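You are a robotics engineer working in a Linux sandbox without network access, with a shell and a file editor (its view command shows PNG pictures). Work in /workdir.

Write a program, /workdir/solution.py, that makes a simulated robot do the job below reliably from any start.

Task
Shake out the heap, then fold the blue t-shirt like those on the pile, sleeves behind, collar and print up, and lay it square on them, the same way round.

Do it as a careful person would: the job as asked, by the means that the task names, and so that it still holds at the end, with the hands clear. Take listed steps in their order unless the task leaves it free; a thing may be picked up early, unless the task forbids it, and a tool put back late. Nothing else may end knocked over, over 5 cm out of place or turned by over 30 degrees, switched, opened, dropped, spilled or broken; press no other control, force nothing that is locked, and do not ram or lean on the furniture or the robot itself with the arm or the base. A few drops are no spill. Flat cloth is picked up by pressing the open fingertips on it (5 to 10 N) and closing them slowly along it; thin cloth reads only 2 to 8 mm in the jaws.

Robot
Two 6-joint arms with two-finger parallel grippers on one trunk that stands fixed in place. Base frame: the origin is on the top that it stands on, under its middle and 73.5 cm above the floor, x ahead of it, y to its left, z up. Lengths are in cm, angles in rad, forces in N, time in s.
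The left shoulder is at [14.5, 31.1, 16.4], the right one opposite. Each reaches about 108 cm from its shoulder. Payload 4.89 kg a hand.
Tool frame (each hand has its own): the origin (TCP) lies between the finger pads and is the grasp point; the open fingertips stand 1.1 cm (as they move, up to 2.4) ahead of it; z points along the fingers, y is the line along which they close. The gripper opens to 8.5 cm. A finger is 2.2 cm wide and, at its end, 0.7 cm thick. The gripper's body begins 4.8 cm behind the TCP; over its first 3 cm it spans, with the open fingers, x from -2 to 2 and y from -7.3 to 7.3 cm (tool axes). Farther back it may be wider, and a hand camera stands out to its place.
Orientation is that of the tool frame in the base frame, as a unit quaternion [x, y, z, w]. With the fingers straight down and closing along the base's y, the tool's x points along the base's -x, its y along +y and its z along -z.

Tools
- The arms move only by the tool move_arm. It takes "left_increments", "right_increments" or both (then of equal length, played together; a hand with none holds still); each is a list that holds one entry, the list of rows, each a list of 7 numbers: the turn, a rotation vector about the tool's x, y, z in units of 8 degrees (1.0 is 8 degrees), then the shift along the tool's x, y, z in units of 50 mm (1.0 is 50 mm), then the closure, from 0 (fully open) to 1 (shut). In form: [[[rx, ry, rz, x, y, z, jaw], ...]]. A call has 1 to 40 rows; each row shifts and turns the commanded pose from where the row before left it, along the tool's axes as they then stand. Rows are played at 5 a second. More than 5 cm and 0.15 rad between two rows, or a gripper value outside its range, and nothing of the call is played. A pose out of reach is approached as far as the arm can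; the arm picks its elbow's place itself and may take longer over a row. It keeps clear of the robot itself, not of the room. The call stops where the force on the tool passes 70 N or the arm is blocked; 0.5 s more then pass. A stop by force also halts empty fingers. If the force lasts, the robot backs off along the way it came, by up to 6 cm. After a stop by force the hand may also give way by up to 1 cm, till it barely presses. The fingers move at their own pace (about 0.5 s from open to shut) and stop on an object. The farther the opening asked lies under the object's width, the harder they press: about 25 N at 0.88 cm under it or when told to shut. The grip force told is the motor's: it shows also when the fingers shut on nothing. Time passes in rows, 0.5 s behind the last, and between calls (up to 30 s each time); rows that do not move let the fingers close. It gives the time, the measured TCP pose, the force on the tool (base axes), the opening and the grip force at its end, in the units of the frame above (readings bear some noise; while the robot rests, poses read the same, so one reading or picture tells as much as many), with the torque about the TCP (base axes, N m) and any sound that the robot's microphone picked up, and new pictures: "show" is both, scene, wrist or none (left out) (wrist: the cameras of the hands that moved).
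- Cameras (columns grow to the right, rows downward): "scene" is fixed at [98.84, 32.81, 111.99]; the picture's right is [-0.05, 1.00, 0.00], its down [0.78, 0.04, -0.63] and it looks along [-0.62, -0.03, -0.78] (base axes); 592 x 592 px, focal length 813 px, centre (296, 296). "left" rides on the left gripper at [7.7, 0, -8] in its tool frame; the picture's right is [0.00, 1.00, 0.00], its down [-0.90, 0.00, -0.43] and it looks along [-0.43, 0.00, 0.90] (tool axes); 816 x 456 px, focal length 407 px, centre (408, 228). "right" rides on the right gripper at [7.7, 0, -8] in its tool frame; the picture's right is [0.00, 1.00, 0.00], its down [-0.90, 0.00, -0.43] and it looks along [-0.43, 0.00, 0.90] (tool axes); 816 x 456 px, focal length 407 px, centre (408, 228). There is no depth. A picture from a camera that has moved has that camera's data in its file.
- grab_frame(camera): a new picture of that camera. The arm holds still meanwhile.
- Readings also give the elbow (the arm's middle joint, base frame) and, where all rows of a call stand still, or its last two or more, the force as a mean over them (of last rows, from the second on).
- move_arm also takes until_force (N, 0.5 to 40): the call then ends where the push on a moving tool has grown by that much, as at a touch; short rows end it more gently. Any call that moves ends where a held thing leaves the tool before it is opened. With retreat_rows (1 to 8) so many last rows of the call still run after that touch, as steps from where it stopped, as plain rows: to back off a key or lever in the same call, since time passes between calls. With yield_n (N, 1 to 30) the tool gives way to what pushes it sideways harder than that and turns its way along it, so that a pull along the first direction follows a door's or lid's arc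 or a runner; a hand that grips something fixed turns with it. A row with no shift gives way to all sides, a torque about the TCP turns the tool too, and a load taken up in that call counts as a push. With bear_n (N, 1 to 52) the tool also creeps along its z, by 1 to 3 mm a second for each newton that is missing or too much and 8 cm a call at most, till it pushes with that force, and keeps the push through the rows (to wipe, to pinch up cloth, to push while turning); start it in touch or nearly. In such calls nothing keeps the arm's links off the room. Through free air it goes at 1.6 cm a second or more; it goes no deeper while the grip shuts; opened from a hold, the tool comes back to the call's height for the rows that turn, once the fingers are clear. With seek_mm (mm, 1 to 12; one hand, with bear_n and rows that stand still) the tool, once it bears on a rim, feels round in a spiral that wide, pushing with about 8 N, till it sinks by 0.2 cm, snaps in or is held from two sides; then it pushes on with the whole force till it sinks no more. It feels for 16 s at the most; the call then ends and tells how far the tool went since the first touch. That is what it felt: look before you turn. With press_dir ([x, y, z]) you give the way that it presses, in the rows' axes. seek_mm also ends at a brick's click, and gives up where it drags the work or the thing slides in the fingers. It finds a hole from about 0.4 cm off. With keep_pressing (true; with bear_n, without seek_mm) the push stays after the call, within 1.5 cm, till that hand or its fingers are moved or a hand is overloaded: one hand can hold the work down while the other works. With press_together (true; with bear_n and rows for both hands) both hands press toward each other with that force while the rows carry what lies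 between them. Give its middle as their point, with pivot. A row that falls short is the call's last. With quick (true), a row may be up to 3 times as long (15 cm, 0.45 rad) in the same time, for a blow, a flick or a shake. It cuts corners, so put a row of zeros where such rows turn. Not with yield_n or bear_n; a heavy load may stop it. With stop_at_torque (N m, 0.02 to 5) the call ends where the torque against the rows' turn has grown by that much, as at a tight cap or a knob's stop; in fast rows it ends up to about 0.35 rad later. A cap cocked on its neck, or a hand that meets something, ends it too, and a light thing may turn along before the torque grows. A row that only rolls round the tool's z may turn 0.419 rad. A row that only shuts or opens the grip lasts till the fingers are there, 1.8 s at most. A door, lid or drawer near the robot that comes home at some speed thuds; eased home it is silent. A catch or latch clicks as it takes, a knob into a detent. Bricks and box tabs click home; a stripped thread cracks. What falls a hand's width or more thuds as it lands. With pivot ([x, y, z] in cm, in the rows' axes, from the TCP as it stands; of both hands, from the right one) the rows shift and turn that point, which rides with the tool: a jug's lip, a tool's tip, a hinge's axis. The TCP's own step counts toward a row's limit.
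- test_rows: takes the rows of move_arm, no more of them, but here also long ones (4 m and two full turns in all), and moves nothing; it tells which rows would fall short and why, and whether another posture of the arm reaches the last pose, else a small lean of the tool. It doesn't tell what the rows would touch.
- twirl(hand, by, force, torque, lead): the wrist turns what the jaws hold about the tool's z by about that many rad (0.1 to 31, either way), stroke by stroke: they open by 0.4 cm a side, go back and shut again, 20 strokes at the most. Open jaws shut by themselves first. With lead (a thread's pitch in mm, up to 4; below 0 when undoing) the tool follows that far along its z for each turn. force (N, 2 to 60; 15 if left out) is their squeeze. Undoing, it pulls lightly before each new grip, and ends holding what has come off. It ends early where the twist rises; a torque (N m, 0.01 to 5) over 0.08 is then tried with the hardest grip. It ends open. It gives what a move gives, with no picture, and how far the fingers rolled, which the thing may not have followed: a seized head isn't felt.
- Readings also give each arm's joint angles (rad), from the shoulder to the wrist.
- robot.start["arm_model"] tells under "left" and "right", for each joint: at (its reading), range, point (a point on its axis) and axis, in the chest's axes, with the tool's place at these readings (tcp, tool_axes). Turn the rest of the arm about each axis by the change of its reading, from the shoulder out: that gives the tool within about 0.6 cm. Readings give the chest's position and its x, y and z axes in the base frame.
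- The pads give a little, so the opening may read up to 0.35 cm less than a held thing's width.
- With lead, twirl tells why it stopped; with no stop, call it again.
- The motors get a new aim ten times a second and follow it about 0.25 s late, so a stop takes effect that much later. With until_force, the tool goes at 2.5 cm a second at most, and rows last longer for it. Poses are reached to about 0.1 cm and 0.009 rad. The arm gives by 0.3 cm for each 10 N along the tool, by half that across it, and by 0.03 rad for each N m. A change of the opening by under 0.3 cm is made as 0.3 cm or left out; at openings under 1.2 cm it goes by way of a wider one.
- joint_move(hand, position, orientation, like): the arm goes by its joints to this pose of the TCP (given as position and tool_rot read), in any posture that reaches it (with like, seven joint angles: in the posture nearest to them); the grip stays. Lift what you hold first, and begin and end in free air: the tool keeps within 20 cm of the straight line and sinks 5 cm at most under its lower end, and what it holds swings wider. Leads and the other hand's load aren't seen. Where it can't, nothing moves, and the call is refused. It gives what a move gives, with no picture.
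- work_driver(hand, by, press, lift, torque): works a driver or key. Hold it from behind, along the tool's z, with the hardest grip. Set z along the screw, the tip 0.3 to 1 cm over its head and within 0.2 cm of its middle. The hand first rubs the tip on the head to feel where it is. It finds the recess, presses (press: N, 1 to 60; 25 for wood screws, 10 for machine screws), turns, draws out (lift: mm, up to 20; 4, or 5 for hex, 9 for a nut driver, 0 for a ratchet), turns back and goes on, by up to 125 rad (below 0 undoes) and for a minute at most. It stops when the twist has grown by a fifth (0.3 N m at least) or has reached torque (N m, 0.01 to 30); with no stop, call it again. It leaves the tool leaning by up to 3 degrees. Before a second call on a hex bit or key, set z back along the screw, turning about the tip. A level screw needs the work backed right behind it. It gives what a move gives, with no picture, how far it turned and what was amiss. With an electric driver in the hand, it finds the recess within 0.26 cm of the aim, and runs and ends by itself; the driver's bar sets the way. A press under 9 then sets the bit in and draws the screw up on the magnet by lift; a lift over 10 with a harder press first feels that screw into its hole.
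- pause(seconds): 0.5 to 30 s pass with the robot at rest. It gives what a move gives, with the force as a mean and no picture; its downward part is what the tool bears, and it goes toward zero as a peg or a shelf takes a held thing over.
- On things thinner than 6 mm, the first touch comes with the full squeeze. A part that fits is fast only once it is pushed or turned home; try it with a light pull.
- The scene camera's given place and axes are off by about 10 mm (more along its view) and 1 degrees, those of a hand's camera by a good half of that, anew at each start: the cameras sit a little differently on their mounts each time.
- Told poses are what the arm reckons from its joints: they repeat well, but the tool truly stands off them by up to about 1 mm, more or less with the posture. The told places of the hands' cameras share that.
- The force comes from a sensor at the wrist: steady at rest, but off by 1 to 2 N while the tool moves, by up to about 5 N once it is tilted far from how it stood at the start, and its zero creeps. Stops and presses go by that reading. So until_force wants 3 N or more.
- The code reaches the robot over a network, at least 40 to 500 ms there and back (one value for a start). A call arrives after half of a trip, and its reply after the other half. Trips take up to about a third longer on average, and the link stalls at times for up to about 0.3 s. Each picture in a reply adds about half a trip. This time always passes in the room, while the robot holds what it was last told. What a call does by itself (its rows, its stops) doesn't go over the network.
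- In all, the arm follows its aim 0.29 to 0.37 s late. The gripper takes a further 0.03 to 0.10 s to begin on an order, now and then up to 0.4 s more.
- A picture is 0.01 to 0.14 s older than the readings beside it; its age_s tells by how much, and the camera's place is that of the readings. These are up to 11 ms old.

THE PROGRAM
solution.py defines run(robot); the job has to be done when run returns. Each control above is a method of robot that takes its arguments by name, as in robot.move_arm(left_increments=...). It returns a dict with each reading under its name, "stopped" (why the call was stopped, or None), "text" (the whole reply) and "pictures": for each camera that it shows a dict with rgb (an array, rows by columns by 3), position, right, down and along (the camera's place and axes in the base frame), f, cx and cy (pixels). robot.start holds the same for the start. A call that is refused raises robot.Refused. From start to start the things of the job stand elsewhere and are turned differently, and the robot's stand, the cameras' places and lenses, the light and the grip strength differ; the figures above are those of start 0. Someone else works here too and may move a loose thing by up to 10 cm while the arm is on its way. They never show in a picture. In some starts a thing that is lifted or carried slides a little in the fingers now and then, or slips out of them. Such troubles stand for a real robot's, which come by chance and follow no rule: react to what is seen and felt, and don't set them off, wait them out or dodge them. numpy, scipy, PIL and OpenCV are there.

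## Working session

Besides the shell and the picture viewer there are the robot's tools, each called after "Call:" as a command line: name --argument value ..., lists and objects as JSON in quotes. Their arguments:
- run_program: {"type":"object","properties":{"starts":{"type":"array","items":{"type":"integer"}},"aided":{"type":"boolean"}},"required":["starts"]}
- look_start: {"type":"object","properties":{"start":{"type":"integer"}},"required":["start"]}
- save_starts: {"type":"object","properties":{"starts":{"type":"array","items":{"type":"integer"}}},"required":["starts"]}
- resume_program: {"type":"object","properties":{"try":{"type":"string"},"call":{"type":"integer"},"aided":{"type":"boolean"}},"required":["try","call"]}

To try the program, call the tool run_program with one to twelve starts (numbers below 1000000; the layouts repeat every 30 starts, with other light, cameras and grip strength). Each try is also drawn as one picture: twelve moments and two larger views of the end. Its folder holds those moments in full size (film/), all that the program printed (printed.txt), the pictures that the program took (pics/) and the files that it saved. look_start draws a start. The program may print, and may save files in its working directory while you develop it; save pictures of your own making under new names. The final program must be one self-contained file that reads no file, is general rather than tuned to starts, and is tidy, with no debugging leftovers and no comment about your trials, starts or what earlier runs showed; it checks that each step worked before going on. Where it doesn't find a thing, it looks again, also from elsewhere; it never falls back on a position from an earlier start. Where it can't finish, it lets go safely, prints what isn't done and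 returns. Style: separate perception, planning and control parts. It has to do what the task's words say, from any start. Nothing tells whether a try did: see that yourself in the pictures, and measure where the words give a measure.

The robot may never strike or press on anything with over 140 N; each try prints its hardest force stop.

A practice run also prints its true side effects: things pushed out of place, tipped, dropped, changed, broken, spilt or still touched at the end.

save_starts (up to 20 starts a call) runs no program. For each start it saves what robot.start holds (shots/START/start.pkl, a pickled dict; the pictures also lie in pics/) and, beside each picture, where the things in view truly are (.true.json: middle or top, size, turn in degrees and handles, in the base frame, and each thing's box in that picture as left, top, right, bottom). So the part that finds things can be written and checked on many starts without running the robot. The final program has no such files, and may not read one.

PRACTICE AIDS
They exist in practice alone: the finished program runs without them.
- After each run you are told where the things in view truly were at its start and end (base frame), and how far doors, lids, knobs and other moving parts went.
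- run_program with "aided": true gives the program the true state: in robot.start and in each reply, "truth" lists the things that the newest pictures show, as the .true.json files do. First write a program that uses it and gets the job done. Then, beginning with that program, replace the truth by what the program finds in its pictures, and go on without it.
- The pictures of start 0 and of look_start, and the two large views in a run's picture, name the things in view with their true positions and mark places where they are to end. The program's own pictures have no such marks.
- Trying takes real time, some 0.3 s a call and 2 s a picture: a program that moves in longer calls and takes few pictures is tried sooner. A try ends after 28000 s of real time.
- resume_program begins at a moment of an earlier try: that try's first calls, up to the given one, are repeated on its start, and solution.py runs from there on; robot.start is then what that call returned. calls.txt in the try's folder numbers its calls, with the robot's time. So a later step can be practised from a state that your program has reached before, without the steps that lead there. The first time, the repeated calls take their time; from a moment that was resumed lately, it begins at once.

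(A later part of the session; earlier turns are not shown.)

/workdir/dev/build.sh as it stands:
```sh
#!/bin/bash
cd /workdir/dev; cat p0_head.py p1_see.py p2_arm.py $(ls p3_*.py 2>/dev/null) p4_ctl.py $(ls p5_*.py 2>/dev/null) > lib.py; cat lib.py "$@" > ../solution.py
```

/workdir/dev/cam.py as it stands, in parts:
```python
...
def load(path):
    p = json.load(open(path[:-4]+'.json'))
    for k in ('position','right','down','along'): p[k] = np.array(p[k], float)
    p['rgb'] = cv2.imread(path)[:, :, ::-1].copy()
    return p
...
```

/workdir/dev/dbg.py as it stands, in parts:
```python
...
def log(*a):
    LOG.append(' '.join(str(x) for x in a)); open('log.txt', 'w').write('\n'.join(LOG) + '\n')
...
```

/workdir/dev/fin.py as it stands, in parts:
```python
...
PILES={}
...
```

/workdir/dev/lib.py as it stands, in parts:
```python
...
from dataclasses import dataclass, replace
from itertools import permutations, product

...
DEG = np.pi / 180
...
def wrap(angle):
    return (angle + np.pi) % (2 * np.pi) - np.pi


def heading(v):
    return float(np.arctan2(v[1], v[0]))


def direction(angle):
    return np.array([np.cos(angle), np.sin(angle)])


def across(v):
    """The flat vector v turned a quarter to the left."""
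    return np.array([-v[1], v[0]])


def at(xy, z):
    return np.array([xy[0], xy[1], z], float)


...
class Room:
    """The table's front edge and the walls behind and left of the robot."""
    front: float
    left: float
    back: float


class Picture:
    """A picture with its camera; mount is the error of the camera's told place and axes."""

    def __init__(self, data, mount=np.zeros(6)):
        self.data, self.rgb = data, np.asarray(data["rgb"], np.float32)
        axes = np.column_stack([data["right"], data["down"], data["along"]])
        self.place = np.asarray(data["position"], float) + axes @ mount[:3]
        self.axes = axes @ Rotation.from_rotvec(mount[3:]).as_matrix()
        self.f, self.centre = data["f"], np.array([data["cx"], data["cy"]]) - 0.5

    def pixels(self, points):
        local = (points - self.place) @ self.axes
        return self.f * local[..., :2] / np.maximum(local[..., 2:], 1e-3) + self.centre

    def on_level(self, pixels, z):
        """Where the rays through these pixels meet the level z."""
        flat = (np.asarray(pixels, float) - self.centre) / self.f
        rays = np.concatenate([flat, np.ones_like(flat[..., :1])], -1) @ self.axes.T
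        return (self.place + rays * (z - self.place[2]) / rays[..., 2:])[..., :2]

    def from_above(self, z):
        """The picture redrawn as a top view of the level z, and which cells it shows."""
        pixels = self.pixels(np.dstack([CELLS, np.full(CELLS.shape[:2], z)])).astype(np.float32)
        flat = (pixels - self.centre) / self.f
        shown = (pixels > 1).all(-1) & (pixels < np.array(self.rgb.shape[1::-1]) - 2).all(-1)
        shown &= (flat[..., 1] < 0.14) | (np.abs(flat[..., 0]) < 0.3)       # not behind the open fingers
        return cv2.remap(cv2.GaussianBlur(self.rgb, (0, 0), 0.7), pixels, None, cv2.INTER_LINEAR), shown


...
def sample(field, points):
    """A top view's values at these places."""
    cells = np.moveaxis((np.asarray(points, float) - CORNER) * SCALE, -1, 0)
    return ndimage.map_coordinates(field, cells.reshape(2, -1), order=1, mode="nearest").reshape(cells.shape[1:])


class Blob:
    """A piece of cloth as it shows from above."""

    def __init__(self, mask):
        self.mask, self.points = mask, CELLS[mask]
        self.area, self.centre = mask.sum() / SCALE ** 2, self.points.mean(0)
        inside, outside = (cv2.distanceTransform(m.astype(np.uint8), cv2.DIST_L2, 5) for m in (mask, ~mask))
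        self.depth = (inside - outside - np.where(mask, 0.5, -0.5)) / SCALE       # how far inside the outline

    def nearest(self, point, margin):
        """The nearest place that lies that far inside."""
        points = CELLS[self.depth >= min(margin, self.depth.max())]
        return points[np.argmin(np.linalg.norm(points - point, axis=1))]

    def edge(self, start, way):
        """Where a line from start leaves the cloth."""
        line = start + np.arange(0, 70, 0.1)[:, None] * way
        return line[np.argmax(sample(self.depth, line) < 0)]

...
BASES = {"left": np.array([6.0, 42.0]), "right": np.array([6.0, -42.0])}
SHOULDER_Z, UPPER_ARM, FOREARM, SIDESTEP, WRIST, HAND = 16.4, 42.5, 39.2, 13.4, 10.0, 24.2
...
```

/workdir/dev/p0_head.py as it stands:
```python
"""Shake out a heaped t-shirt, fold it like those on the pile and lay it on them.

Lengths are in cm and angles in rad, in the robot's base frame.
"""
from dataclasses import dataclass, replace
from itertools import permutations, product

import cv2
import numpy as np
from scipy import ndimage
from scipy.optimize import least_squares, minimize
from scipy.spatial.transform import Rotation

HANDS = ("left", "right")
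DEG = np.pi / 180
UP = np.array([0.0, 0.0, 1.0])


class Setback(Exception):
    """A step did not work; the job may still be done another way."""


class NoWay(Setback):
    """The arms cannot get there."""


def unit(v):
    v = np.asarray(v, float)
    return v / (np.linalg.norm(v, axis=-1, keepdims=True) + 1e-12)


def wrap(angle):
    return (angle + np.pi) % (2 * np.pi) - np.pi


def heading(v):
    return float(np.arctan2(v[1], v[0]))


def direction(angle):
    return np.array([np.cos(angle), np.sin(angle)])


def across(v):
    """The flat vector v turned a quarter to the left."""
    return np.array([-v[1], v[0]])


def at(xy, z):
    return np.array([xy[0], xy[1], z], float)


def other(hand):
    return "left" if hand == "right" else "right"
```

View /tmp/a.png

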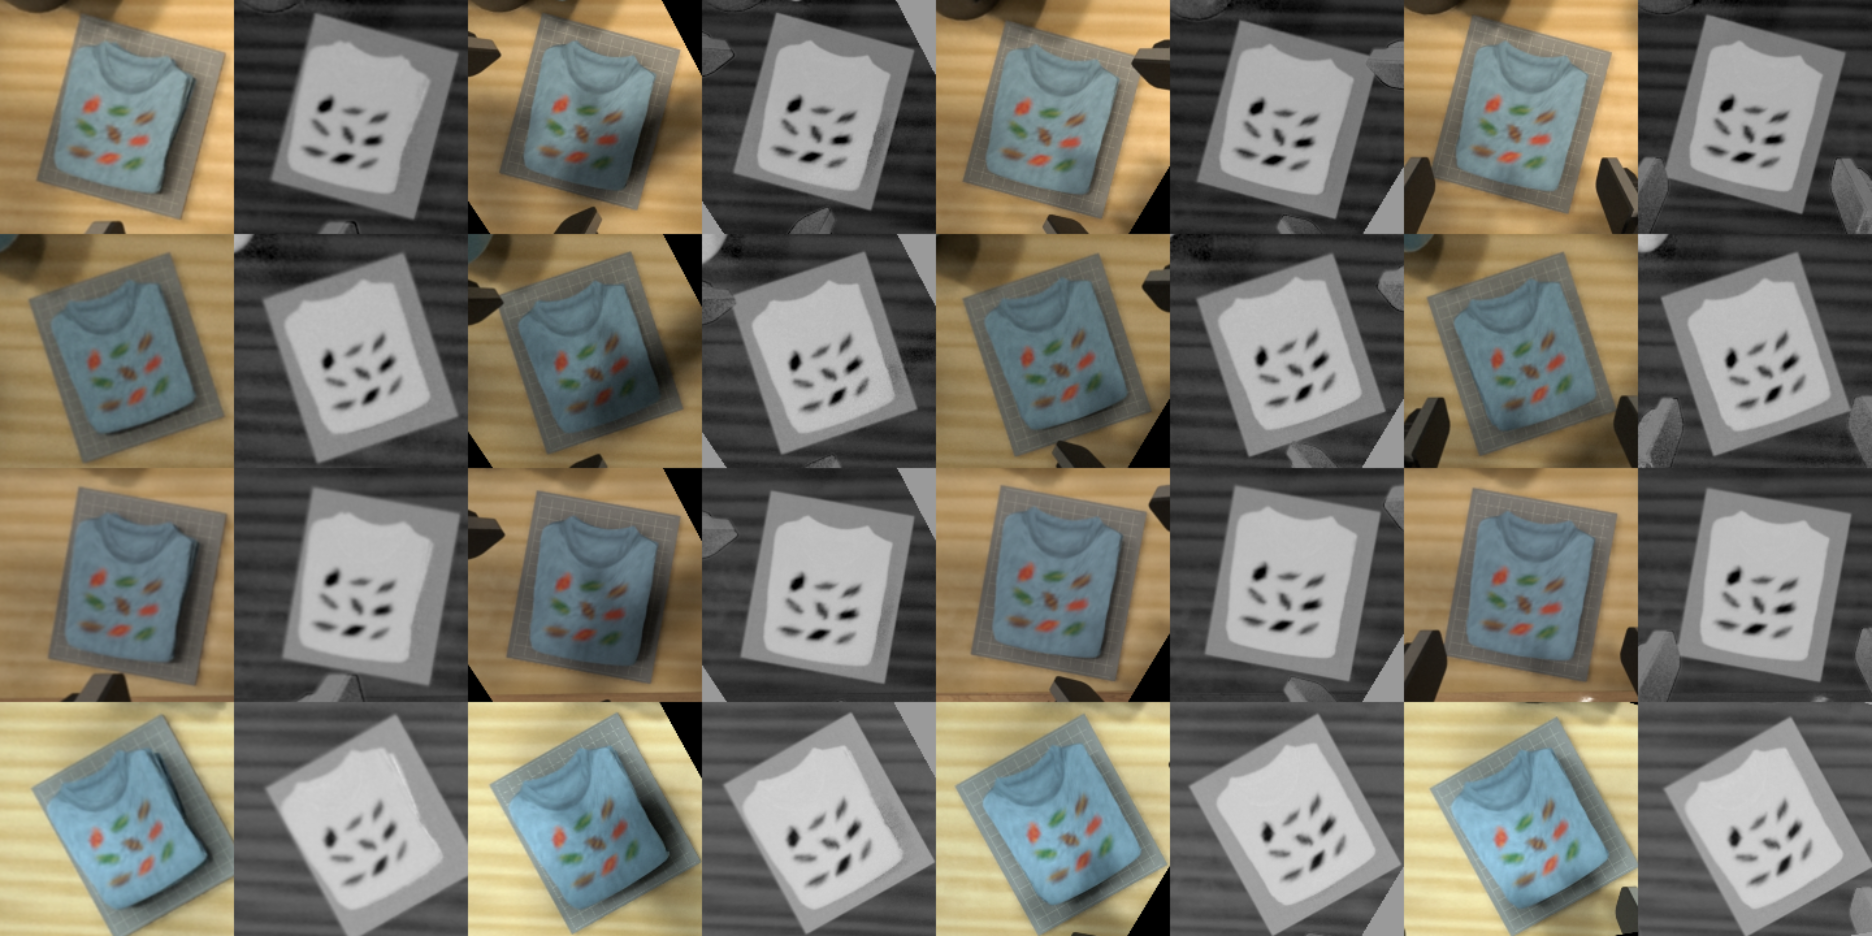

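```bash
cd /workdir/dev; cp p1_see.py p1_old.txt; cat > p1_see.py <<'E'

# ======================================================================================
# Perception
# ======================================================================================

CAMERA_PLACE = np.array([7.7, 0.0, -8.0])                                           # in the tool frame
CAMERA_AXES = np.array([[0, 1, 0], [-0.9027, 0, -0.4302], [-0.4302, 0, 0.9027]]).T  # right, down, along
MOUNT_SPREAD = np.array([0.6, 0.6, 0.6, 0.012, 0.012, 0.012])                       # of a camera's place and axes
SCALE = 5                            # cells of a top view in a cm
CORNER = np.array([-4.0, -72.0])     # where its first cell lies
CELLS = np.stack(np.mgrid[:76 * SCALE, :156 * SCALE], -1) / SCALE + CORNER


@dataclass
class Room:
    """The table's front edge and the walls behind and left of the robot."""
    front: float
    left: float
    back: float


class Picture:
    """A picture with its camera; mount is the error of the camera's told place and axes."""

    def __init__(self, data, mount=np.zeros(6)):
        self.data = data
        axes = np.column_stack([data["right"], data["down"], data["along"]])
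        self.place = np.asarray(data["position"], float) + axes @ mount[:3]
        self.axes = axes @ Rotation.from_rotvec(mount[3:]).as_matrix()
        self.f, self.centre = data["f"], np.array([data["cx"], data["cy"]]) - 0.5

    def pixels(self, points):
        local = (points - self.place) @ self.axes
        return self.f * local[..., :2] / np.maximum(local[..., 2:], 1e-3) + self.centre

    def on_level(self, pixels, z):
        """Where the rays through these pixels meet the level z."""
        flat = (np.asarray(pixels, float) - self.centre) / self.f
        rays = np.concatenate([flat, np.ones_like(flat[..., :1])], -1) @ self.axes.T
        return (self.place + rays * (z - self.place[2]) / rays[..., 2:])[..., :2]

    def redrawn(self, points):
        """The picture's colours at a grid of points in space, and which of them it shows."""
        rgb = np.asarray(self.data["rgb"], np.float32)
        pixels = self.pixels(points).astype(np.float32)
        shown = (pixels > 1).all(-1) & (pixels < np.array(rgb.shape[1::-1]) - 2).all(-1)
        return cv2.remap(cv2.GaussianBlur(rgb, (0, 0), 0.6), pixels, None, cv2.INTER_LINEAR), shown


def blueness(rgb):
    """High on the shirts, low on wood and print, and much the same in light and shade."""
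    return np.log((2 * rgb[..., 2] + 16) / (rgb[..., 0] + rgb[..., 1] + 16))


def disc(radius):
    size = 2 * int(round(radius * SCALE)) + 1
    return cv2.getStructuringElement(cv2.MORPH_ELLIPSE, (size, size))


def opened(mask, radius):
    return cv2.morphologyEx(mask.astype(np.uint8), cv2.MORPH_OPEN, disc(radius)) > 0


def closed(mask, radius):
    return cv2.morphologyEx(mask.astype(np.uint8), cv2.MORPH_CLOSE, disc(radius)) > 0


def pieces(mask, least):
    """The connected parts of a mask with at least that area, the largest first."""
    labels = ndimage.label(mask)[0]
    areas = np.bincount(labels.ravel())[1:] / SCALE ** 2
    return [labels == k + 1 for k in np.argsort(-areas) if areas[k] >= least]


def sample(field, points):
    """A top view's values at these places."""
    cells = np.moveaxis((np.asarray(points, float) - CORNER) * SCALE, -1, 0)
    return ndimage.map_coordinates(field, cells.reshape(2, -1), order=1, mode="nearest").reshape(cells.shape[1:])


class TopView:
    """A hand's picture redrawn as a top view of the level z; blue is 0 on the table and 1 on cloth."""

    def __init__(self, picture, z):
        points = np.dstack([CELLS, np.full(CELLS.shape[:2], z)])
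        self.picture, self.z = picture, z
        self.rgb, shown = picture.redrawn(points)
        flat = (picture.pixels(points) - picture.centre) / picture.f
        self.shown = shown & ((flat[..., 1] < 0.14) | (np.abs(flat[..., 0]) < 0.3))     # not behind the open fingers
        for base in BASES.values():
            self.shown &= ~self.hidden_by(at(base + [2, 0], 0), at(base + [2, 0], SHOULDER_Z), 9.5)
        blue = cv2.GaussianBlur(blueness(self.rgb), (0, 0), 0.8)
        values = blue[self.shown & (CELLS[..., 0] > 10) & (CELLS[..., 0] < 50)]
        table, most = np.percentile(values, [20, 98])
        self.contrast = np.median(values[values > table + 0.8 * (most - table)]) - table
        self.blue = (blue - table) / max(self.contrast, 0.4)

    def hidden_by(self, start, end, radius):
        """The cells that a round bar from start to end hides."""
        mask = np.zeros(CELLS.shape[:2], bool)
        for point in np.linspace(start, end, 5):
            stretch = (self.picture.place[2] - self.z) / max(self.picture.place[2] - point[2], 1)
            middle = self.picture.place[:2] + stretch * (point[:2] - self.picture.place[:2])
            mask |= np.linalg.norm(CELLS - middle, axis=-1) < radius * stretch
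        return mask

    def marks(self, mask):
        """The patches of print within a mask of cloth: for each its place and how strong its colour is."""
        inside = cv2.erode(mask.astype(np.uint8), disc(0.6)) > 0
        if not inside.any():
            return np.zeros((0, 3))
        lack = np.where(inside, np.median(self.blue[inside]) - self.blue, 0)
        marks = []
        for patch in pieces(lack > 0.2, 0.7):
            weights = lack[patch] - 0.2
            if patch.sum() < 12 * SCALE ** 2 and weights.max() > 0.1:
                marks.append([*np.average(CELLS[patch], 0, weights), lack[patch].max()])
        return np.array(marks).reshape(-1, 3)


class Blob:
    """A piece of cloth as it shows from above."""

    def __init__(self, mask):
        self.mask, self.points = mask, CELLS[mask]
        self.area, self.centre = mask.sum() / SCALE ** 2, self.points.mean(0)
        inside, outside = (cv2.distanceTransform(m.astype(np.uint8), cv2.DIST_L2, 5) for m in (mask, ~mask))
        self.depth = (inside - outside - np.where(mask, 0.5, -0.5)) / SCALE       # how far inside the outline

    def nearest(self, point, margin):
        """The nearest place that lies that far inside."""
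        points = CELLS[self.depth >= min(margin, self.depth.max())]
        return points[np.argmin(np.linalg.norm(points - point, axis=1))]

    def edge(self, start, way):
        """Where a line from start leaves the cloth."""
        line = start + np.arange(0, 70, 0.1)[:, None] * way
        return line[np.argmax(sample(self.depth, line) < 0)]


@dataclass
class Frame:
    """A place and heading on the table; its first axis runs down a shirt, from the collar on."""
    origin: np.ndarray
    angle: float

    @property
    def axes(self):
        return np.array([direction(self.angle), across(direction(self.angle))])

    def outer(self, local):
        return self.origin + np.asarray(local, float) @ self.axes

    def inner(self, points):
        return (np.asarray(points, float) - self.origin) @ self.axes.T


@dataclass
class Match:
    """A known print as found among marks: its frame, the pairs (known, found) and their mean misfit."""
    frame: Frame
    pairs: np.ndarray
    misfit: float


def match_print(known, marks):
    """The best way to lay the known print on the marks, or None."""
    if len(marks) < 4:
        return None
    a, b = known[:, 0] + 1j * known[:, 1], marks[:, 0] + 1j * marks[:, 1]
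    i, j, k, m = np.array([(*p, *q) for p in combinations(range(len(a)), 2) for q in permutations(range(len(b)), 2)]).T
    alike = np.abs(np.abs(a[j] - a[i]) - np.abs(b[m] - b[k])) < 1.2
    if not alike.any():
        return None
    i, j, k, m = i[alike], j[alike], k[alike], m[alike]
    turns = np.exp(1j * np.angle((b[m] - b[k]) / (a[j] - a[i])))
    laid = turns[:, None] * (a - (a[i] + a[j])[:, None] / 2) + (b[k] + b[m])[:, None] / 2
    gaps = np.abs(laid[..., None] - b)
    costs = np.minimum(gaps ** 2 / 2 + (3 * np.log(known[:, 2:] / marks[:, 2])) ** 2, 1.5).min(-1).sum(-1)
    gaps = gaps[np.argmin(costs)]
    pairs = np.array([(n, row.argmin()) for n, row in enumerate(gaps) if row.min() < 1.4])
    if len(pairs) < 4:
        return None
    a, b = a[pairs[:, 0]], b[pairs[:, 1]]
    turn = np.exp(1j * np.angle(((b - b.mean()) * (a - a.mean()).conj()).sum()))
    origin = b.mean() - turn * a.mean()
    return Match(Frame(np.array([origin.real, origin.imag]), float(np.angle(turn))), pairs,
                 float(np.abs(turn * a + origin - b).mean()))


@dataclass
class Pile:
    """The folded shirts: their middle and heading, half their length and width, their top, and their print."""
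    frame: Frame
    half: np.ndarray
    top: float
    marks: np.ndarray

    def covers(self, margin):
        return (np.abs(self.frame.inner(CELLS)) < self.half + margin).all(-1)


def printed_cloth(view):
    """The piece of cloth in view that shows the most print, and the print's marks."""
    masks = [ndimage.binary_fill_holes(piece) for piece in pieces(opened(view.shown & (view.blue > 0.83), 0.4), 100)]
    return max([(mask, view.marks(mask)) for mask in masks], key=lambda found: len(found[1]), default=(None, []))


def find_pile(view):
    """The pile as a box round a printed piece of cloth; the print lies off its middle, away from the collar."""
    mask, marks = printed_cloth(view)
    if len(marks) < 6:
        return None
    points = CELLS[opened(mask, 1.0)]
    angle = heading(marks[:, :2].mean(0) - points.mean(0))
    frames = [Frame(points.mean(0), angle + turn) for turn in np.arange(-45, 45, 0.5) * DEG]
    frame = min(frames, key=lambda f: np.ptp(np.percentile(f.inner(points[::3]), [1, 99], axis=0), axis=0).prod())
    low, high = np.percentile(frame.inner(points), [0.05, 99.95], axis=0)
    frame = Frame(frame.outer((low + high) / 2), frame.angle)
    return Pile(frame, (high - low) / 2, view.z, np.column_stack([frame.inner(marks[:, :2]), marks[:, 2]]))


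def calibrate(pictures, pile):
    """The mount error that makes views of the pile's print agree, the print's height and what misfit is left."""
    sightings = []
    for data in pictures:
        view = TopView(Picture(data), pile.top)
        marks = printed_cloth(view)[1]
        match = match_print(pile.marks, marks)
        if match is not None and len(match.pairs) >= 6:
            found = marks[match.pairs[:, 1]]
            found[:, 2] = view.z
            sightings.append((data, match.pairs[:, 0], view.picture.pixels(found)))
    if len(sightings) < 3:
        return None

    def errors(guess):
        mount, top, places = guess[:6], guess[6], guess[7:].reshape(-1, 2)
        misses = [(Picture(data, mount).on_level(pixels, top) - places[which]).ravel()
                  for data, which, pixels in sightings]
        return np.concatenate([*misses, 0.06 * mount / MOUNT_SPREAD])

    fit = least_squares(errors, np.concatenate([np.zeros(6), [pile.top], pile.frame.outer(pile.marks[:, :2]).ravel()]))
    return fit.x[:6], float(fit.x[6]), float(np.sqrt(np.mean(fit.fun[:-6] ** 2)))
E
sed -i 's/from itertools import permutations, product/from itertools import combinations, permutations, product/' p0_head.py; bash build.sh
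cat > /tmp/h3.py <<'E'
import sys,glob,json,re,time; sys.path.insert(0,'/workdir/dev')
from cam import load
from lib import *
from fin import PILES
np.set_printoptions(precision=2,suppress=True)
for k in (2,7,8,10,11,14,15,16,17,19,22,27):
    P=[load(f) for f in sorted(glob.glob(f'/workdir/runs/015_start{k}/pics/*_left.png'))[1:5]]; t=time.time()
    T=PILES[k]; tr=Frame(np.array(T['centre'][:2]),(T['yaw']-90)*DEG)
    p=find_pile(TopView(Picture(P[0]),4.0))
    m,top,res=calibrate(P,p)
    q=find_pile(TopView(Picture(P[3],m),top)); q0=find_pile(TopView(Picture(P[0],m),top))
    print(k,'raw',tr.inner(p.frame.origin),'mount',m[:3],m[3:]/DEG,'top %.2f res %.3f'%(top,res),'cal',tr.inner(q.frame.origin),'%.1f'%(wrap(q.frame.angle-tr.angle)/DEG),2*q.half,len(q.marks),'print',tr.inner(q.frame.outer(q.marks[:,:2].mean(0))),tr.inner(q0.frame.outer(q0.marks[:,:2].mean(0))),'%.1f'%(time.time()-t))
print(q.marks)
E
python3 /tmp/h3.py
```

```text
2 raw [-0.23 -0.66] mount [0.37 0.23 0.98] [-0.19  0.12 -0.24] top 4.56 res 0.019 cal [ 0.42 -0.04] 0.3 [21.55 17.96] 9 print [ 3.25 -0.25] [ 3.24 -0.24] 1.7
7 raw [-0.31 -0.16] mount [ 0.12  0.41 -0.66] [-0.12  0.04  0.1 ] top 4.26 res 0.023 cal [ 0.22 -0.25] 0.9 [21.58 17.93] 9 print [ 3.08 -0.44] [ 3.1  -0.45] 1.2
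8 raw [1.28 0.9 ] mount [-0.29 -0.43 -0.13] [ 0.62 -0.09  0.16] top 4.08 res 0.022 cal [ 0.29 -0.23] -0.3 [21.48 17.96] 9 print [ 3.15 -0.31] [ 3.16 -0.3 ] 1.2
10 raw [ 0.58 -1.29] mount [ 0.31 -0.66  0.11] [-0.22  0.72 -0.22] top 4.49 res 0.022 cal [ 0.25 -0.3 ] -1.2 [21.46 17.96] 9 print [ 3.14 -0.42] [ 3.17 -0.42] 1.3
11 raw [ 0.32 -0.93] mount [ 0.03 -0.16  0.29] [ 0.1   0.49 -0.28] top 4.25 res 0.021 cal [ 0.35 -0.24] -0.6 [21.53 18.01] 9 print [ 3.23 -0.27] [ 3.23 -0.27] 1.3
14 raw [0.09 0.68] mount [-0.37  0.33  0.  ] [-0.2  -0.18 -0.3 ] top 4.53 res 0.027 cal [ 0.55 -0.15] -1.4 [21.63 18.1 ] 9 print [ 3.42 -0.17] [ 3.45 -0.17] 1.6
15 raw [0.69 0.3 ] mount [-0.54  0.25 -0.18] [0.15 0.08 0.26] top 4.29 res 0.020 cal [ 0.45 -0.15] 0.6 [21.28 17.78] 9 print [ 3.28 -0.22] [ 3.3  -0.23] 1.7
16 raw [ 0.23 -0.83] mount [ 0.24  0.1  -0.29] [0.27 0.46 0.02] top 4.74 res 0.025 cal [0.46 0.06] 0.2 [21.35 17.86] 9 print [ 3.26 -0.05] [ 3.29 -0.06] 1.6
17 raw [-0.08  1.12] mount [-0.6   0.53  0.03] [ 0.17 -0.45  0.48] top 4.60 res 0.020 cal [0.44 0.09] 1.1 [21.54 17.99] 9 print [ 3.32 -0.1 ] [ 3.32 -0.11] 1.5
19 raw [0.12 0.07] mount [-0.41  0.74 -0.56] [0.32 0.53 0.22] top 4.46 res 0.024 cal [ 0.47 -0.17] -0.3 [21.3 17.8] 9 print [ 3.27 -0.26] [ 3.27 -0.26] 1.5
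22 raw [-0.52  0.48] mount [-0.41  0.13  2.05] [-0.58 -0.2  -0.42] top 4.28 res 0.023 cal [ 0.56 -0.01] -1.3 [21.75 18.16] 9 print [ 3.43 -0.13] [ 3.42 -0.11] 1.6
27 raw [ 1.37 -0.07] mount [-0.26 -0.32  0.88] [ 0.5  -0.28 -0.07] top 4.24 res 0.027 cal [0.62 0.04] 0.4 [21.48 18.13] 9 print [ 3.37 -0.21] [2.91 0.33] 1.6
[[-0.94 -4.58  1.41]
 [ 6.57 -0.11  1.45]
 [ 2.74  3.89  1.37]
 [ 6.5  -4.56  0.91]
 [-0.92  3.9   0.93]
 [ 2.76 -0.17  0.97]
 [ 2.69 -4.53  0.75]
 [-1.07 -0.19  0.8 ]
 [ 6.43  3.95  0.78]]
```

```bash
cd /workdir; cat > /tmp/h4.py <<'E'
import sys,glob,json,re,time; sys.path.insert(0,'/workdir/dev')
from cam import load
from lib import *
ims=[]
for run,k,i in (('015',7,5),('015',15,5),('015',27,5),('015',16,5),('006',20,1),('015',27,6)):
    fs=sorted(glob.glob(f'/workdir/runs/{run}_start{k}/pics/*_left.png')); print(len(fs))
    v=TopView(Picture(load(fs[min(i,len(fs)-1)])),0); w=v.rgb
    red=np.log((w[...,0]+8)/(w[...,1]+8))
    ims.append(np.hstack([(w*np.where(v.shown,1,0.5)[...,None])[:,150:],np.dstack([np.clip(v.blue*200+40,0,255)]*3)[:,150:],np.dstack([np.clip(red*500+40,0,255)]*3)[:,150:]]))
cv2.imwrite('/tmp/a.png',cv2.resize(np.vstack(ims)[:,:,::-1].astype('u1'),None,fx=0.7,fy=0.7,interpolation=cv2.INTER_AREA))
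E
python3 /tmp/h4.py
```

```text
9
9
7
9
3
7
```

View /tmp/a.png

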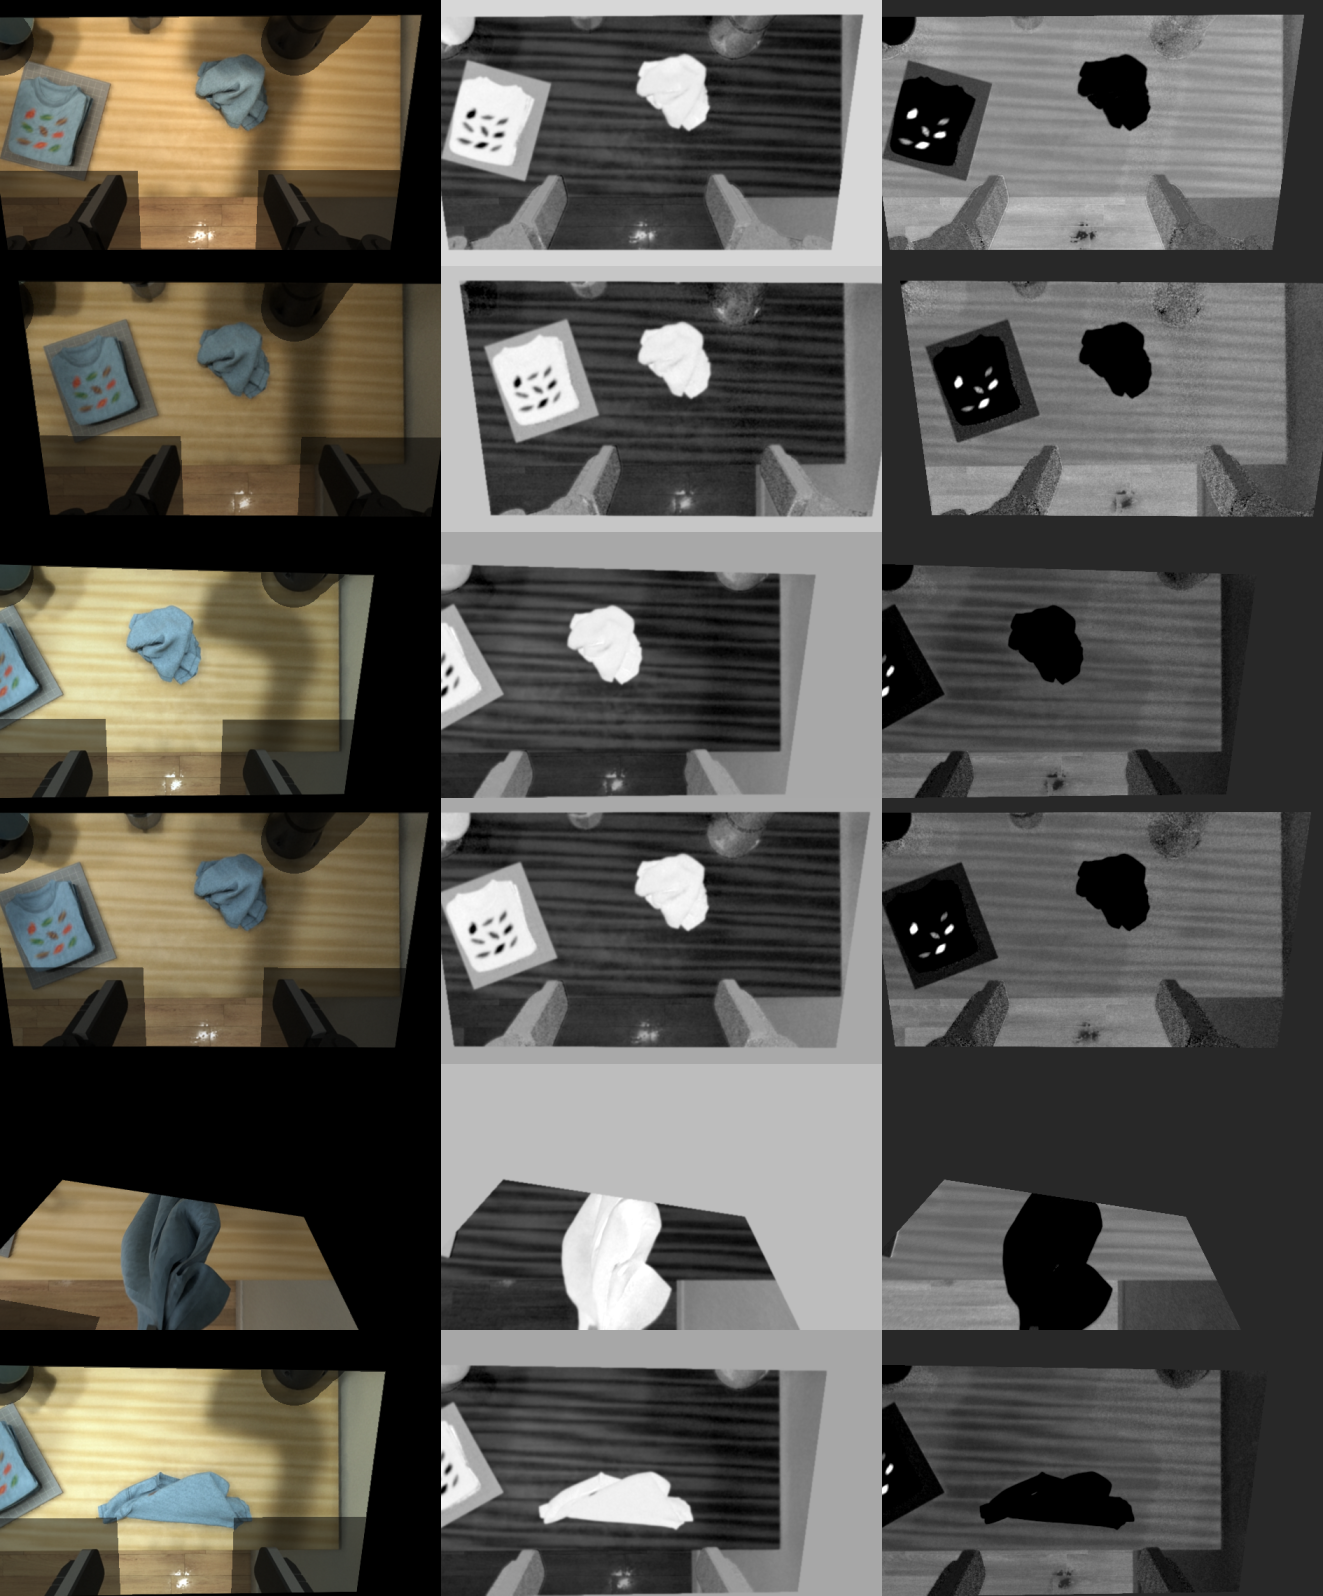

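```bash
cd /workdir; cat > /tmp/h5.py <<'E'
import sys,glob,json,re,time; sys.path.insert(0,'/workdir/dev')
from cam import load
from lib import *
ims=[]
for run,k,i in [('016',k,2) for k in (7,8,11,13,14,15,16,17,19,22,2,10)]:
    fs=sorted(glob.glob(f'/workdir/runs/{run}_start{k}/pics/*_left.png'))
    p=load(fs[i]); v=TopView(Picture(p),0.4); w=v.rgb; j=int((p['position'][1]+72)*5)
    g=np.log(w[...,2]+8); r=cv2.GaussianBlur(g,(0,0),2.5)-cv2.GaussianBlur(g,(0,0),0.7)
    a=np.hstack([w*(170/np.percentile(w[...,2],90)),np.dstack([np.clip(128-r*1500,0,255)]*3)]).clip(0,255).astype('u1')
    W=w.shape[1]; a=np.vstack([a[90:290,j-140:j+140],a[90:290,W+j-140:W+j+140]]).copy(); cv2.putText(a,str(k),(4,16),0,0.6,(0,0,0),2); ims.append(a)
cv2.imwrite('/tmp/a.png',cv2.resize(np.vstack([np.hstack(ims[i:i+6]) for i in (0,6)])[:,:,::-1],None,fx=1.18,fy=1.18,interpolation=cv2.INTER_CUBIC))
E
python3 /tmp/h5.py
```

```text
(no output)
```

View /tmp/a.png

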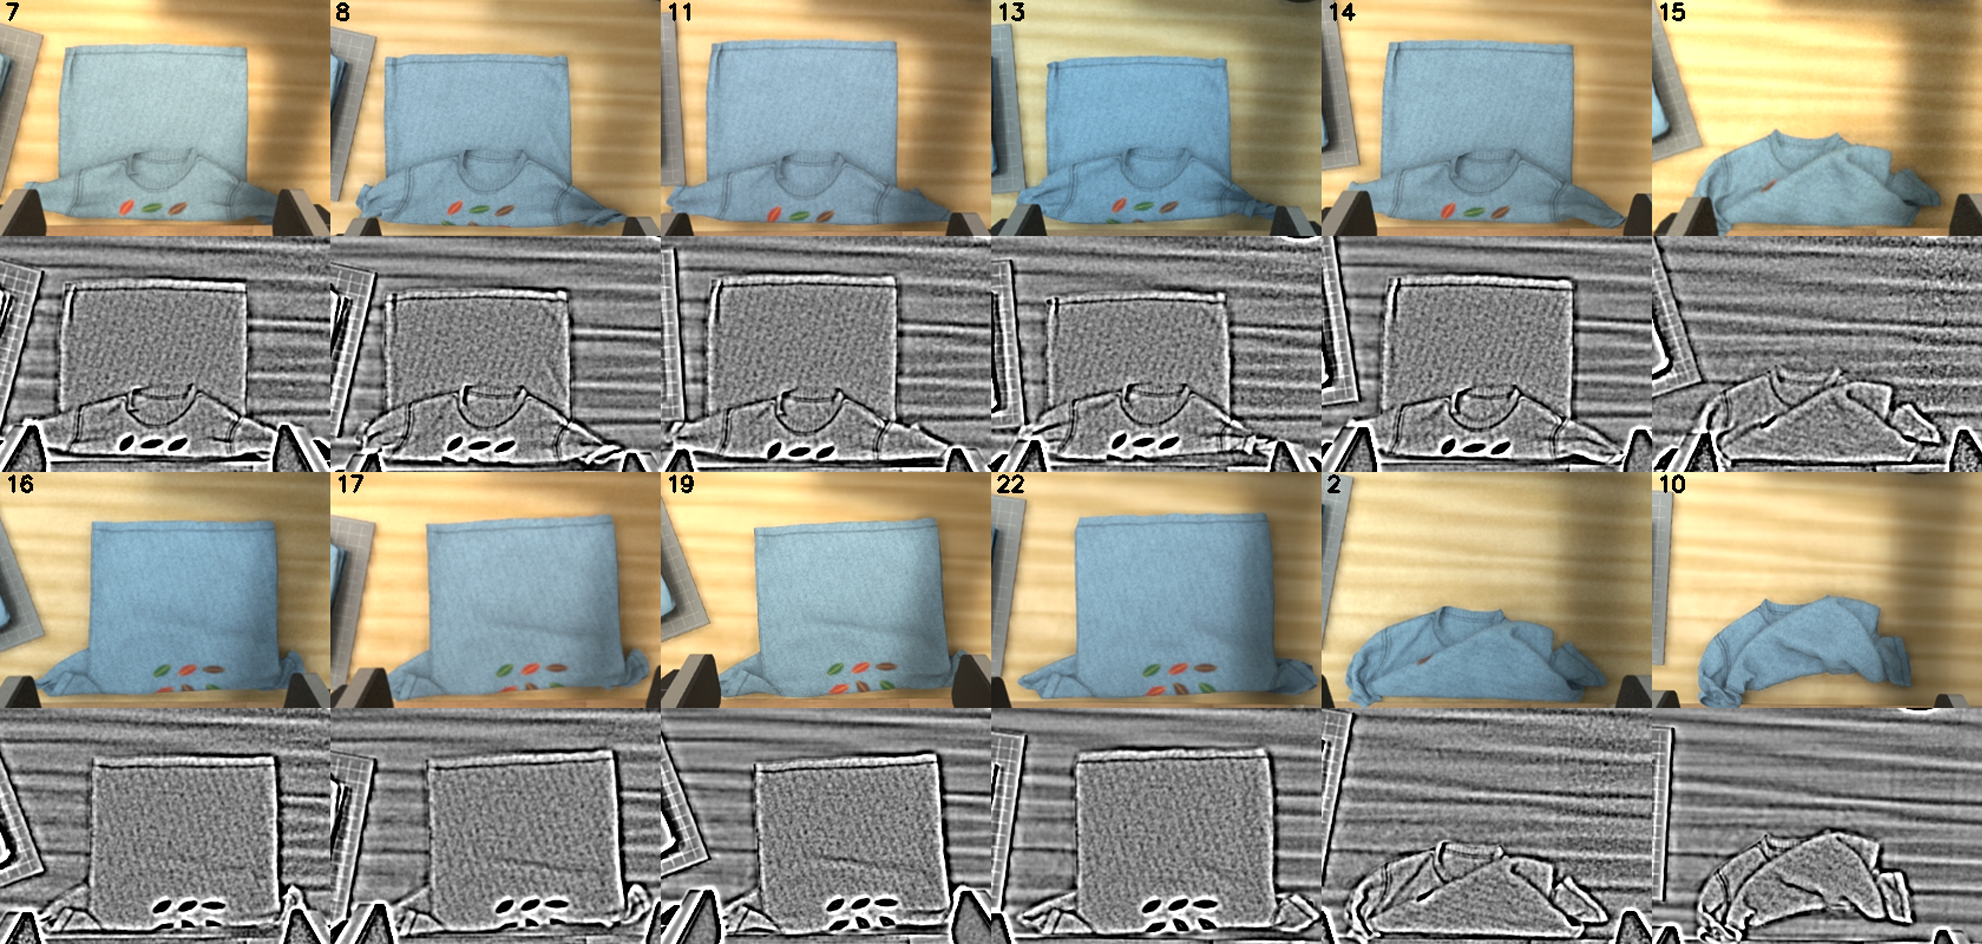

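```bash
cd /workdir; cat > /tmp/h6.py <<'E'
import sys,glob,json,re,time; sys.path.insert(0,'/workdir/dev')
from cam import load
from lib import *
P=[load(f) for f in sorted(glob.glob(f'/workdir/runs/015_start16/pics/*_left.png'))[1:5]]
pile=find_pile(TopView(Picture(P[0]),4.0)); m,top,res=calibrate(P,pile); pile=find_pile(TopView(Picture(P[3],m),top))
pickle=__import__('pickle'); pickle.dump(pile,open('/tmp/pile.pkl','wb'))
rows=[]
for idx in (-4,-3):
  ims=[]
  for k in (7,8,11,13,14,16,17,19,22,15):
    fs=sorted(glob.glob(f'/workdir/runs/016_start{k}/pics/*_left.png'))
    p=load(fs[idx]); v=TopView(Picture(p),0.6)
    mask=ndimage.binary_fill_holes(pieces(opened(v.blue>0.8,0.4)&(np.abs(CELLS[...,1]-p['position'][1])<30)&(CELLS[...,0]>9)&(CELLS[...,0]<60),100)[0])
    M=match_print(pile.marks,v.marks(mask))
    if M is None: ims.append(np.zeros((300,360,3),'u1')); continue
    G=np.stack(np.mgrid[-18*6:32*6,-30*6:30*6],-1)/6
    w,_=v.picture.redrawn(np.dstack([M.frame.outer(G),np.full(G.shape[:2],0.6)])); w=np.clip(w*(170/np.percentile(w[...,2],80)),0,255).astype('u1')
    Q=lambda a,b:(int((b+30)*6),int((a+18)*6))
    cv2.rectangle(w,Q(*-pile.half),Q(*pile.half),(255,255,0),1)
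    for u in (-16,16): cv2.line(w,Q(5,u),Q(31,u),(255,0,0),1)
    L=open(f'/workdir/runs/016_start{k}/log.txt').read(); n=int(fs[idx][-12:-9]); t=re.search(rf'#{n} grab.*\n.*neck (\[.*?\]) open (\S+) top (\S+)',L)
    neck=M.frame.inner(eval(t.group(1))[:2]); print(k,len(M.pairs),round(M.misfit,2),'angle',round(M.frame.angle/DEG,1),'neck',neck.round(1),t.group(2),t.group(3))
    cv2.putText(w,str(k),(4,16),0,0.6,(0,0,0),2); ims.append(w)
  rows+=[np.hstack(ims[:5]),np.hstack(ims[5:])]
cv2.imwrite('/tmp/a.png',np.vstack(rows)[:,:,::-1])
E
python3 /tmp/h6.py
```

```text
Traceback (most recent call last):
  File "/tmp/h6.py", line 22, in <module>
    neck=M.frame.inner(eval(t.group(1))[:2]); print(k,len(M.pairs),round(M.misfit,2),'angle',round(M.frame.angle/DEG,1),'neck',neck.round(1),t.group(2),t.group(3))
                            ^^^^^^^
AttributeError: 'NoneType' object has no attribute 'group'
```

View /tmp/a.png

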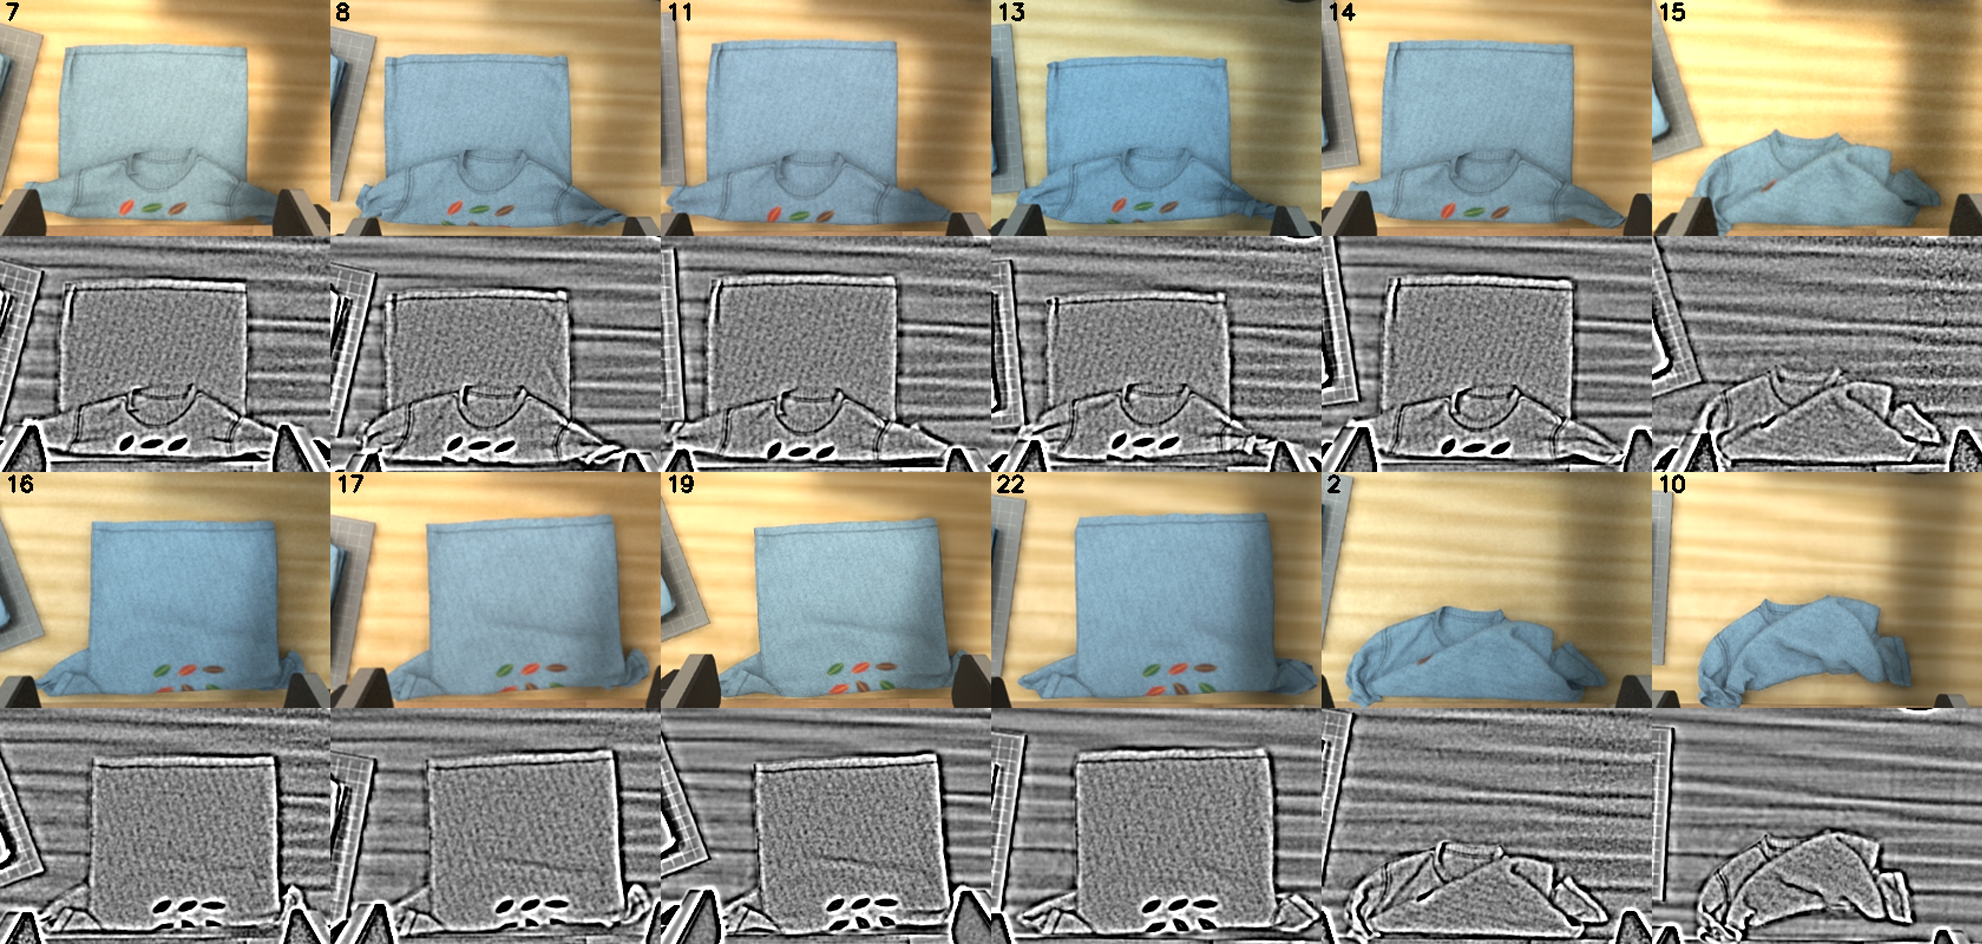

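```bash
cd /workdir; rm /tmp/a.png; grep -n "grab" -A1 runs/016_start7/log.txt | cut -c1-150 | head; ls runs/016_start7/pics | grep left.png; sed -i "s/t=re.search(rf'#{n} grab.*/t=re.search(rf'#({n}|{n-1}|{n+1}) grab.*\\\\n.*neck (?P<n>\\\\[.*?\\\\]) open (?P<o>\\\\S+) top (?P<t>\\\\S+)',L)/; s/t.group(1)/t.group('n')/; s/t.group(2)/t.group('o')/; s/t.group(3)/t.group('t')/" /tmp/h6.py; python3 /tmp/h6.py
```

```text
4:#2 grab_frame 0 ['camera'] t=None wall=5
5-      own [[23.5, 17.8, 0.2], [22.9, 23.3, 0.1], [32.9, 28.5, 0.1], [15.2, 18.9, 0.1]] neck [25.4, 33.5, 0.4] open 0.2 top 9.8
--
29:#13 grab_frame 0 ['camera'] t=None wall=482
30-      own [[22.6, -5.6, 0.8], [22.8, 24.5, 0.7], [50.9, 33.0, 0.4], [48.0, -13.0, 0.4]] neck [40.4, 10.2, 1.0] open 0.69 top 3.2
--
43:#19 grab_frame 0 ['camera'] t=None wall=637
44-      own [[35.8, -6.2, 52.6], [35.0, 22.2, 52.0], [37.4, 25.0, 19.6], [38.7, -11.5, 21.7]] neck [36.6, 7.8, 13.2] open 0.17 top 53.8
--
51:#23 grab_frame 0 ['camera'] t=None wall=764
000_left.png
002_left.png
018_left.png
032_left.png
043_left.png
058_left.png
061_left.png
7 9 0.1 angle 1.7 neck [-2.4  2.9] 0.53 3.1
8 9 0.17 angle 0.8 neck [-4.5  2.6] 0.52 2.7
11 9 0.1 angle 1.3 neck [-2.  2.] 0.51 4.0
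13 9 0.19 angle -2.1 neck [-3.2  0.4] 0.51 3.4
14 9 0.11 angle -0.6 neck [-2.9  1.3] 0.51 3.1Traceback (most recent call last):
  File "/tmp/h6.py", line 22, in <module>
    neck=M.frame.inner(eval(t.group('n'))[:2]); print(k,len(M.pairs),round(M.misfit,2),'angle',round(M.frame.angle/DEG,1),'neck',neck.round(1),t.group('o'),t.group('t'))
                            ^^^^^^^
AttributeError: 'NoneType' object has no attribute 'group'
```

```bash
cd /workdir; python3 - <<'E'
s=open('/tmp/h6.py').read()
import re
a=s.index("; n=int(fs[idx]"); b=s.index("    cv2.putText(w,str(k)")
s=s[:a]+"""; t=re.findall(r'grab.*\\n.*neck (\\[.*?\\]) open (\\S+) top (\\S+)',L)[idx-1]
    neck=M.frame.inner(eval(t[0])[:2]); print(k,len(M.pairs),round(M.misfit,2),'angle',round(M.frame.angle/DEG,1),'neck',neck.round(1),t[1:])
"""+s[b:]
open('/tmp/h6.py','w').write(s)
E
python3 /tmp/h6.py && ls -la /tmp/a.png
```

```text
7 9 0.1 angle 1.7 neck [-9.1  1.1] ('0.76', '3.0')
8 9 0.17 angle 0.8 neck [-10.4   0.2] ('0.76', '3.2')
11 9 0.1 angle 1.3 neck [-9.7  1.1] ('0.77', '3.0')
13 9 0.19 angle -2.1 neck [-9.6  1. ] ('0.77', '2.2')
14 9 0.11 angle -0.6 neck [-9.5  0.1] ('0.76', '2.2')
16 9 0.1 angle -0.2 neck [-10.2   1.2] ('0.69', '2.4')
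17 9 0.14 angle -1.3 neck [-9.5 -0.3] ('0.68', '3.4')
19 9 0.18 angle -3.0 neck [-9.5  0.9] ('0.72', '3.0')
22 9 0.22 angle -1.3 neck [-9.6 -0. ] ('0.61', '2.9')Traceback (most recent call last):
  File "/tmp/h6.py", line 12, in <module>
    p=load(fs[idx]); v=TopView(Picture(p),0.6)
           ~~^^^^^
IndexError: list index out of range
```

```bash
cd /workdir; sed -i 's/for k in (7,8,11,13,14,16,17,19,22,15)/for k in (7,8,11,13,14,16,17,19,22,22)/' /tmp/h6.py; python3 /tmp/h6.py | tail -10 && ls -la /tmp/a.png
```

```text
7 9 0.1 angle 1.6 neck [-9.7  0.8] ('0.53', '3.1')
8 9 0.19 angle -1.8 neck [-11.1   0.1] ('0.52', '2.7')
11 9 0.11 angle 3.0 neck [-10.1   0.6] ('0.51', '4.0')
13 9 0.19 angle -3.0 neck [-10.    0.4] ('0.51', '3.4')
14 9 0.14 angle -1.6 neck [-10.1  -0.1] ('0.51', '3.1')
16 9 0.1 angle -1.3 neck [-10.1   0.9] ('0.5', '4.0')
17 9 0.18 angle -0.1 neck [-10.   -0.7] ('0.51', '3.4')
19 9 0.11 angle 1.2 neck [-9.7  0.7] ('0.5', '3.1')
22 9 0.24 angle -2.3 neck [-9.5 -0.3] ('0.51', '4.1')
22 9 0.24 angle -2.3 neck [-9.5 -0.3] ('0.51', '4.1')
-rw-r--r-- 1 agent agent 3091144 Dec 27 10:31 /tmp/a.png
```

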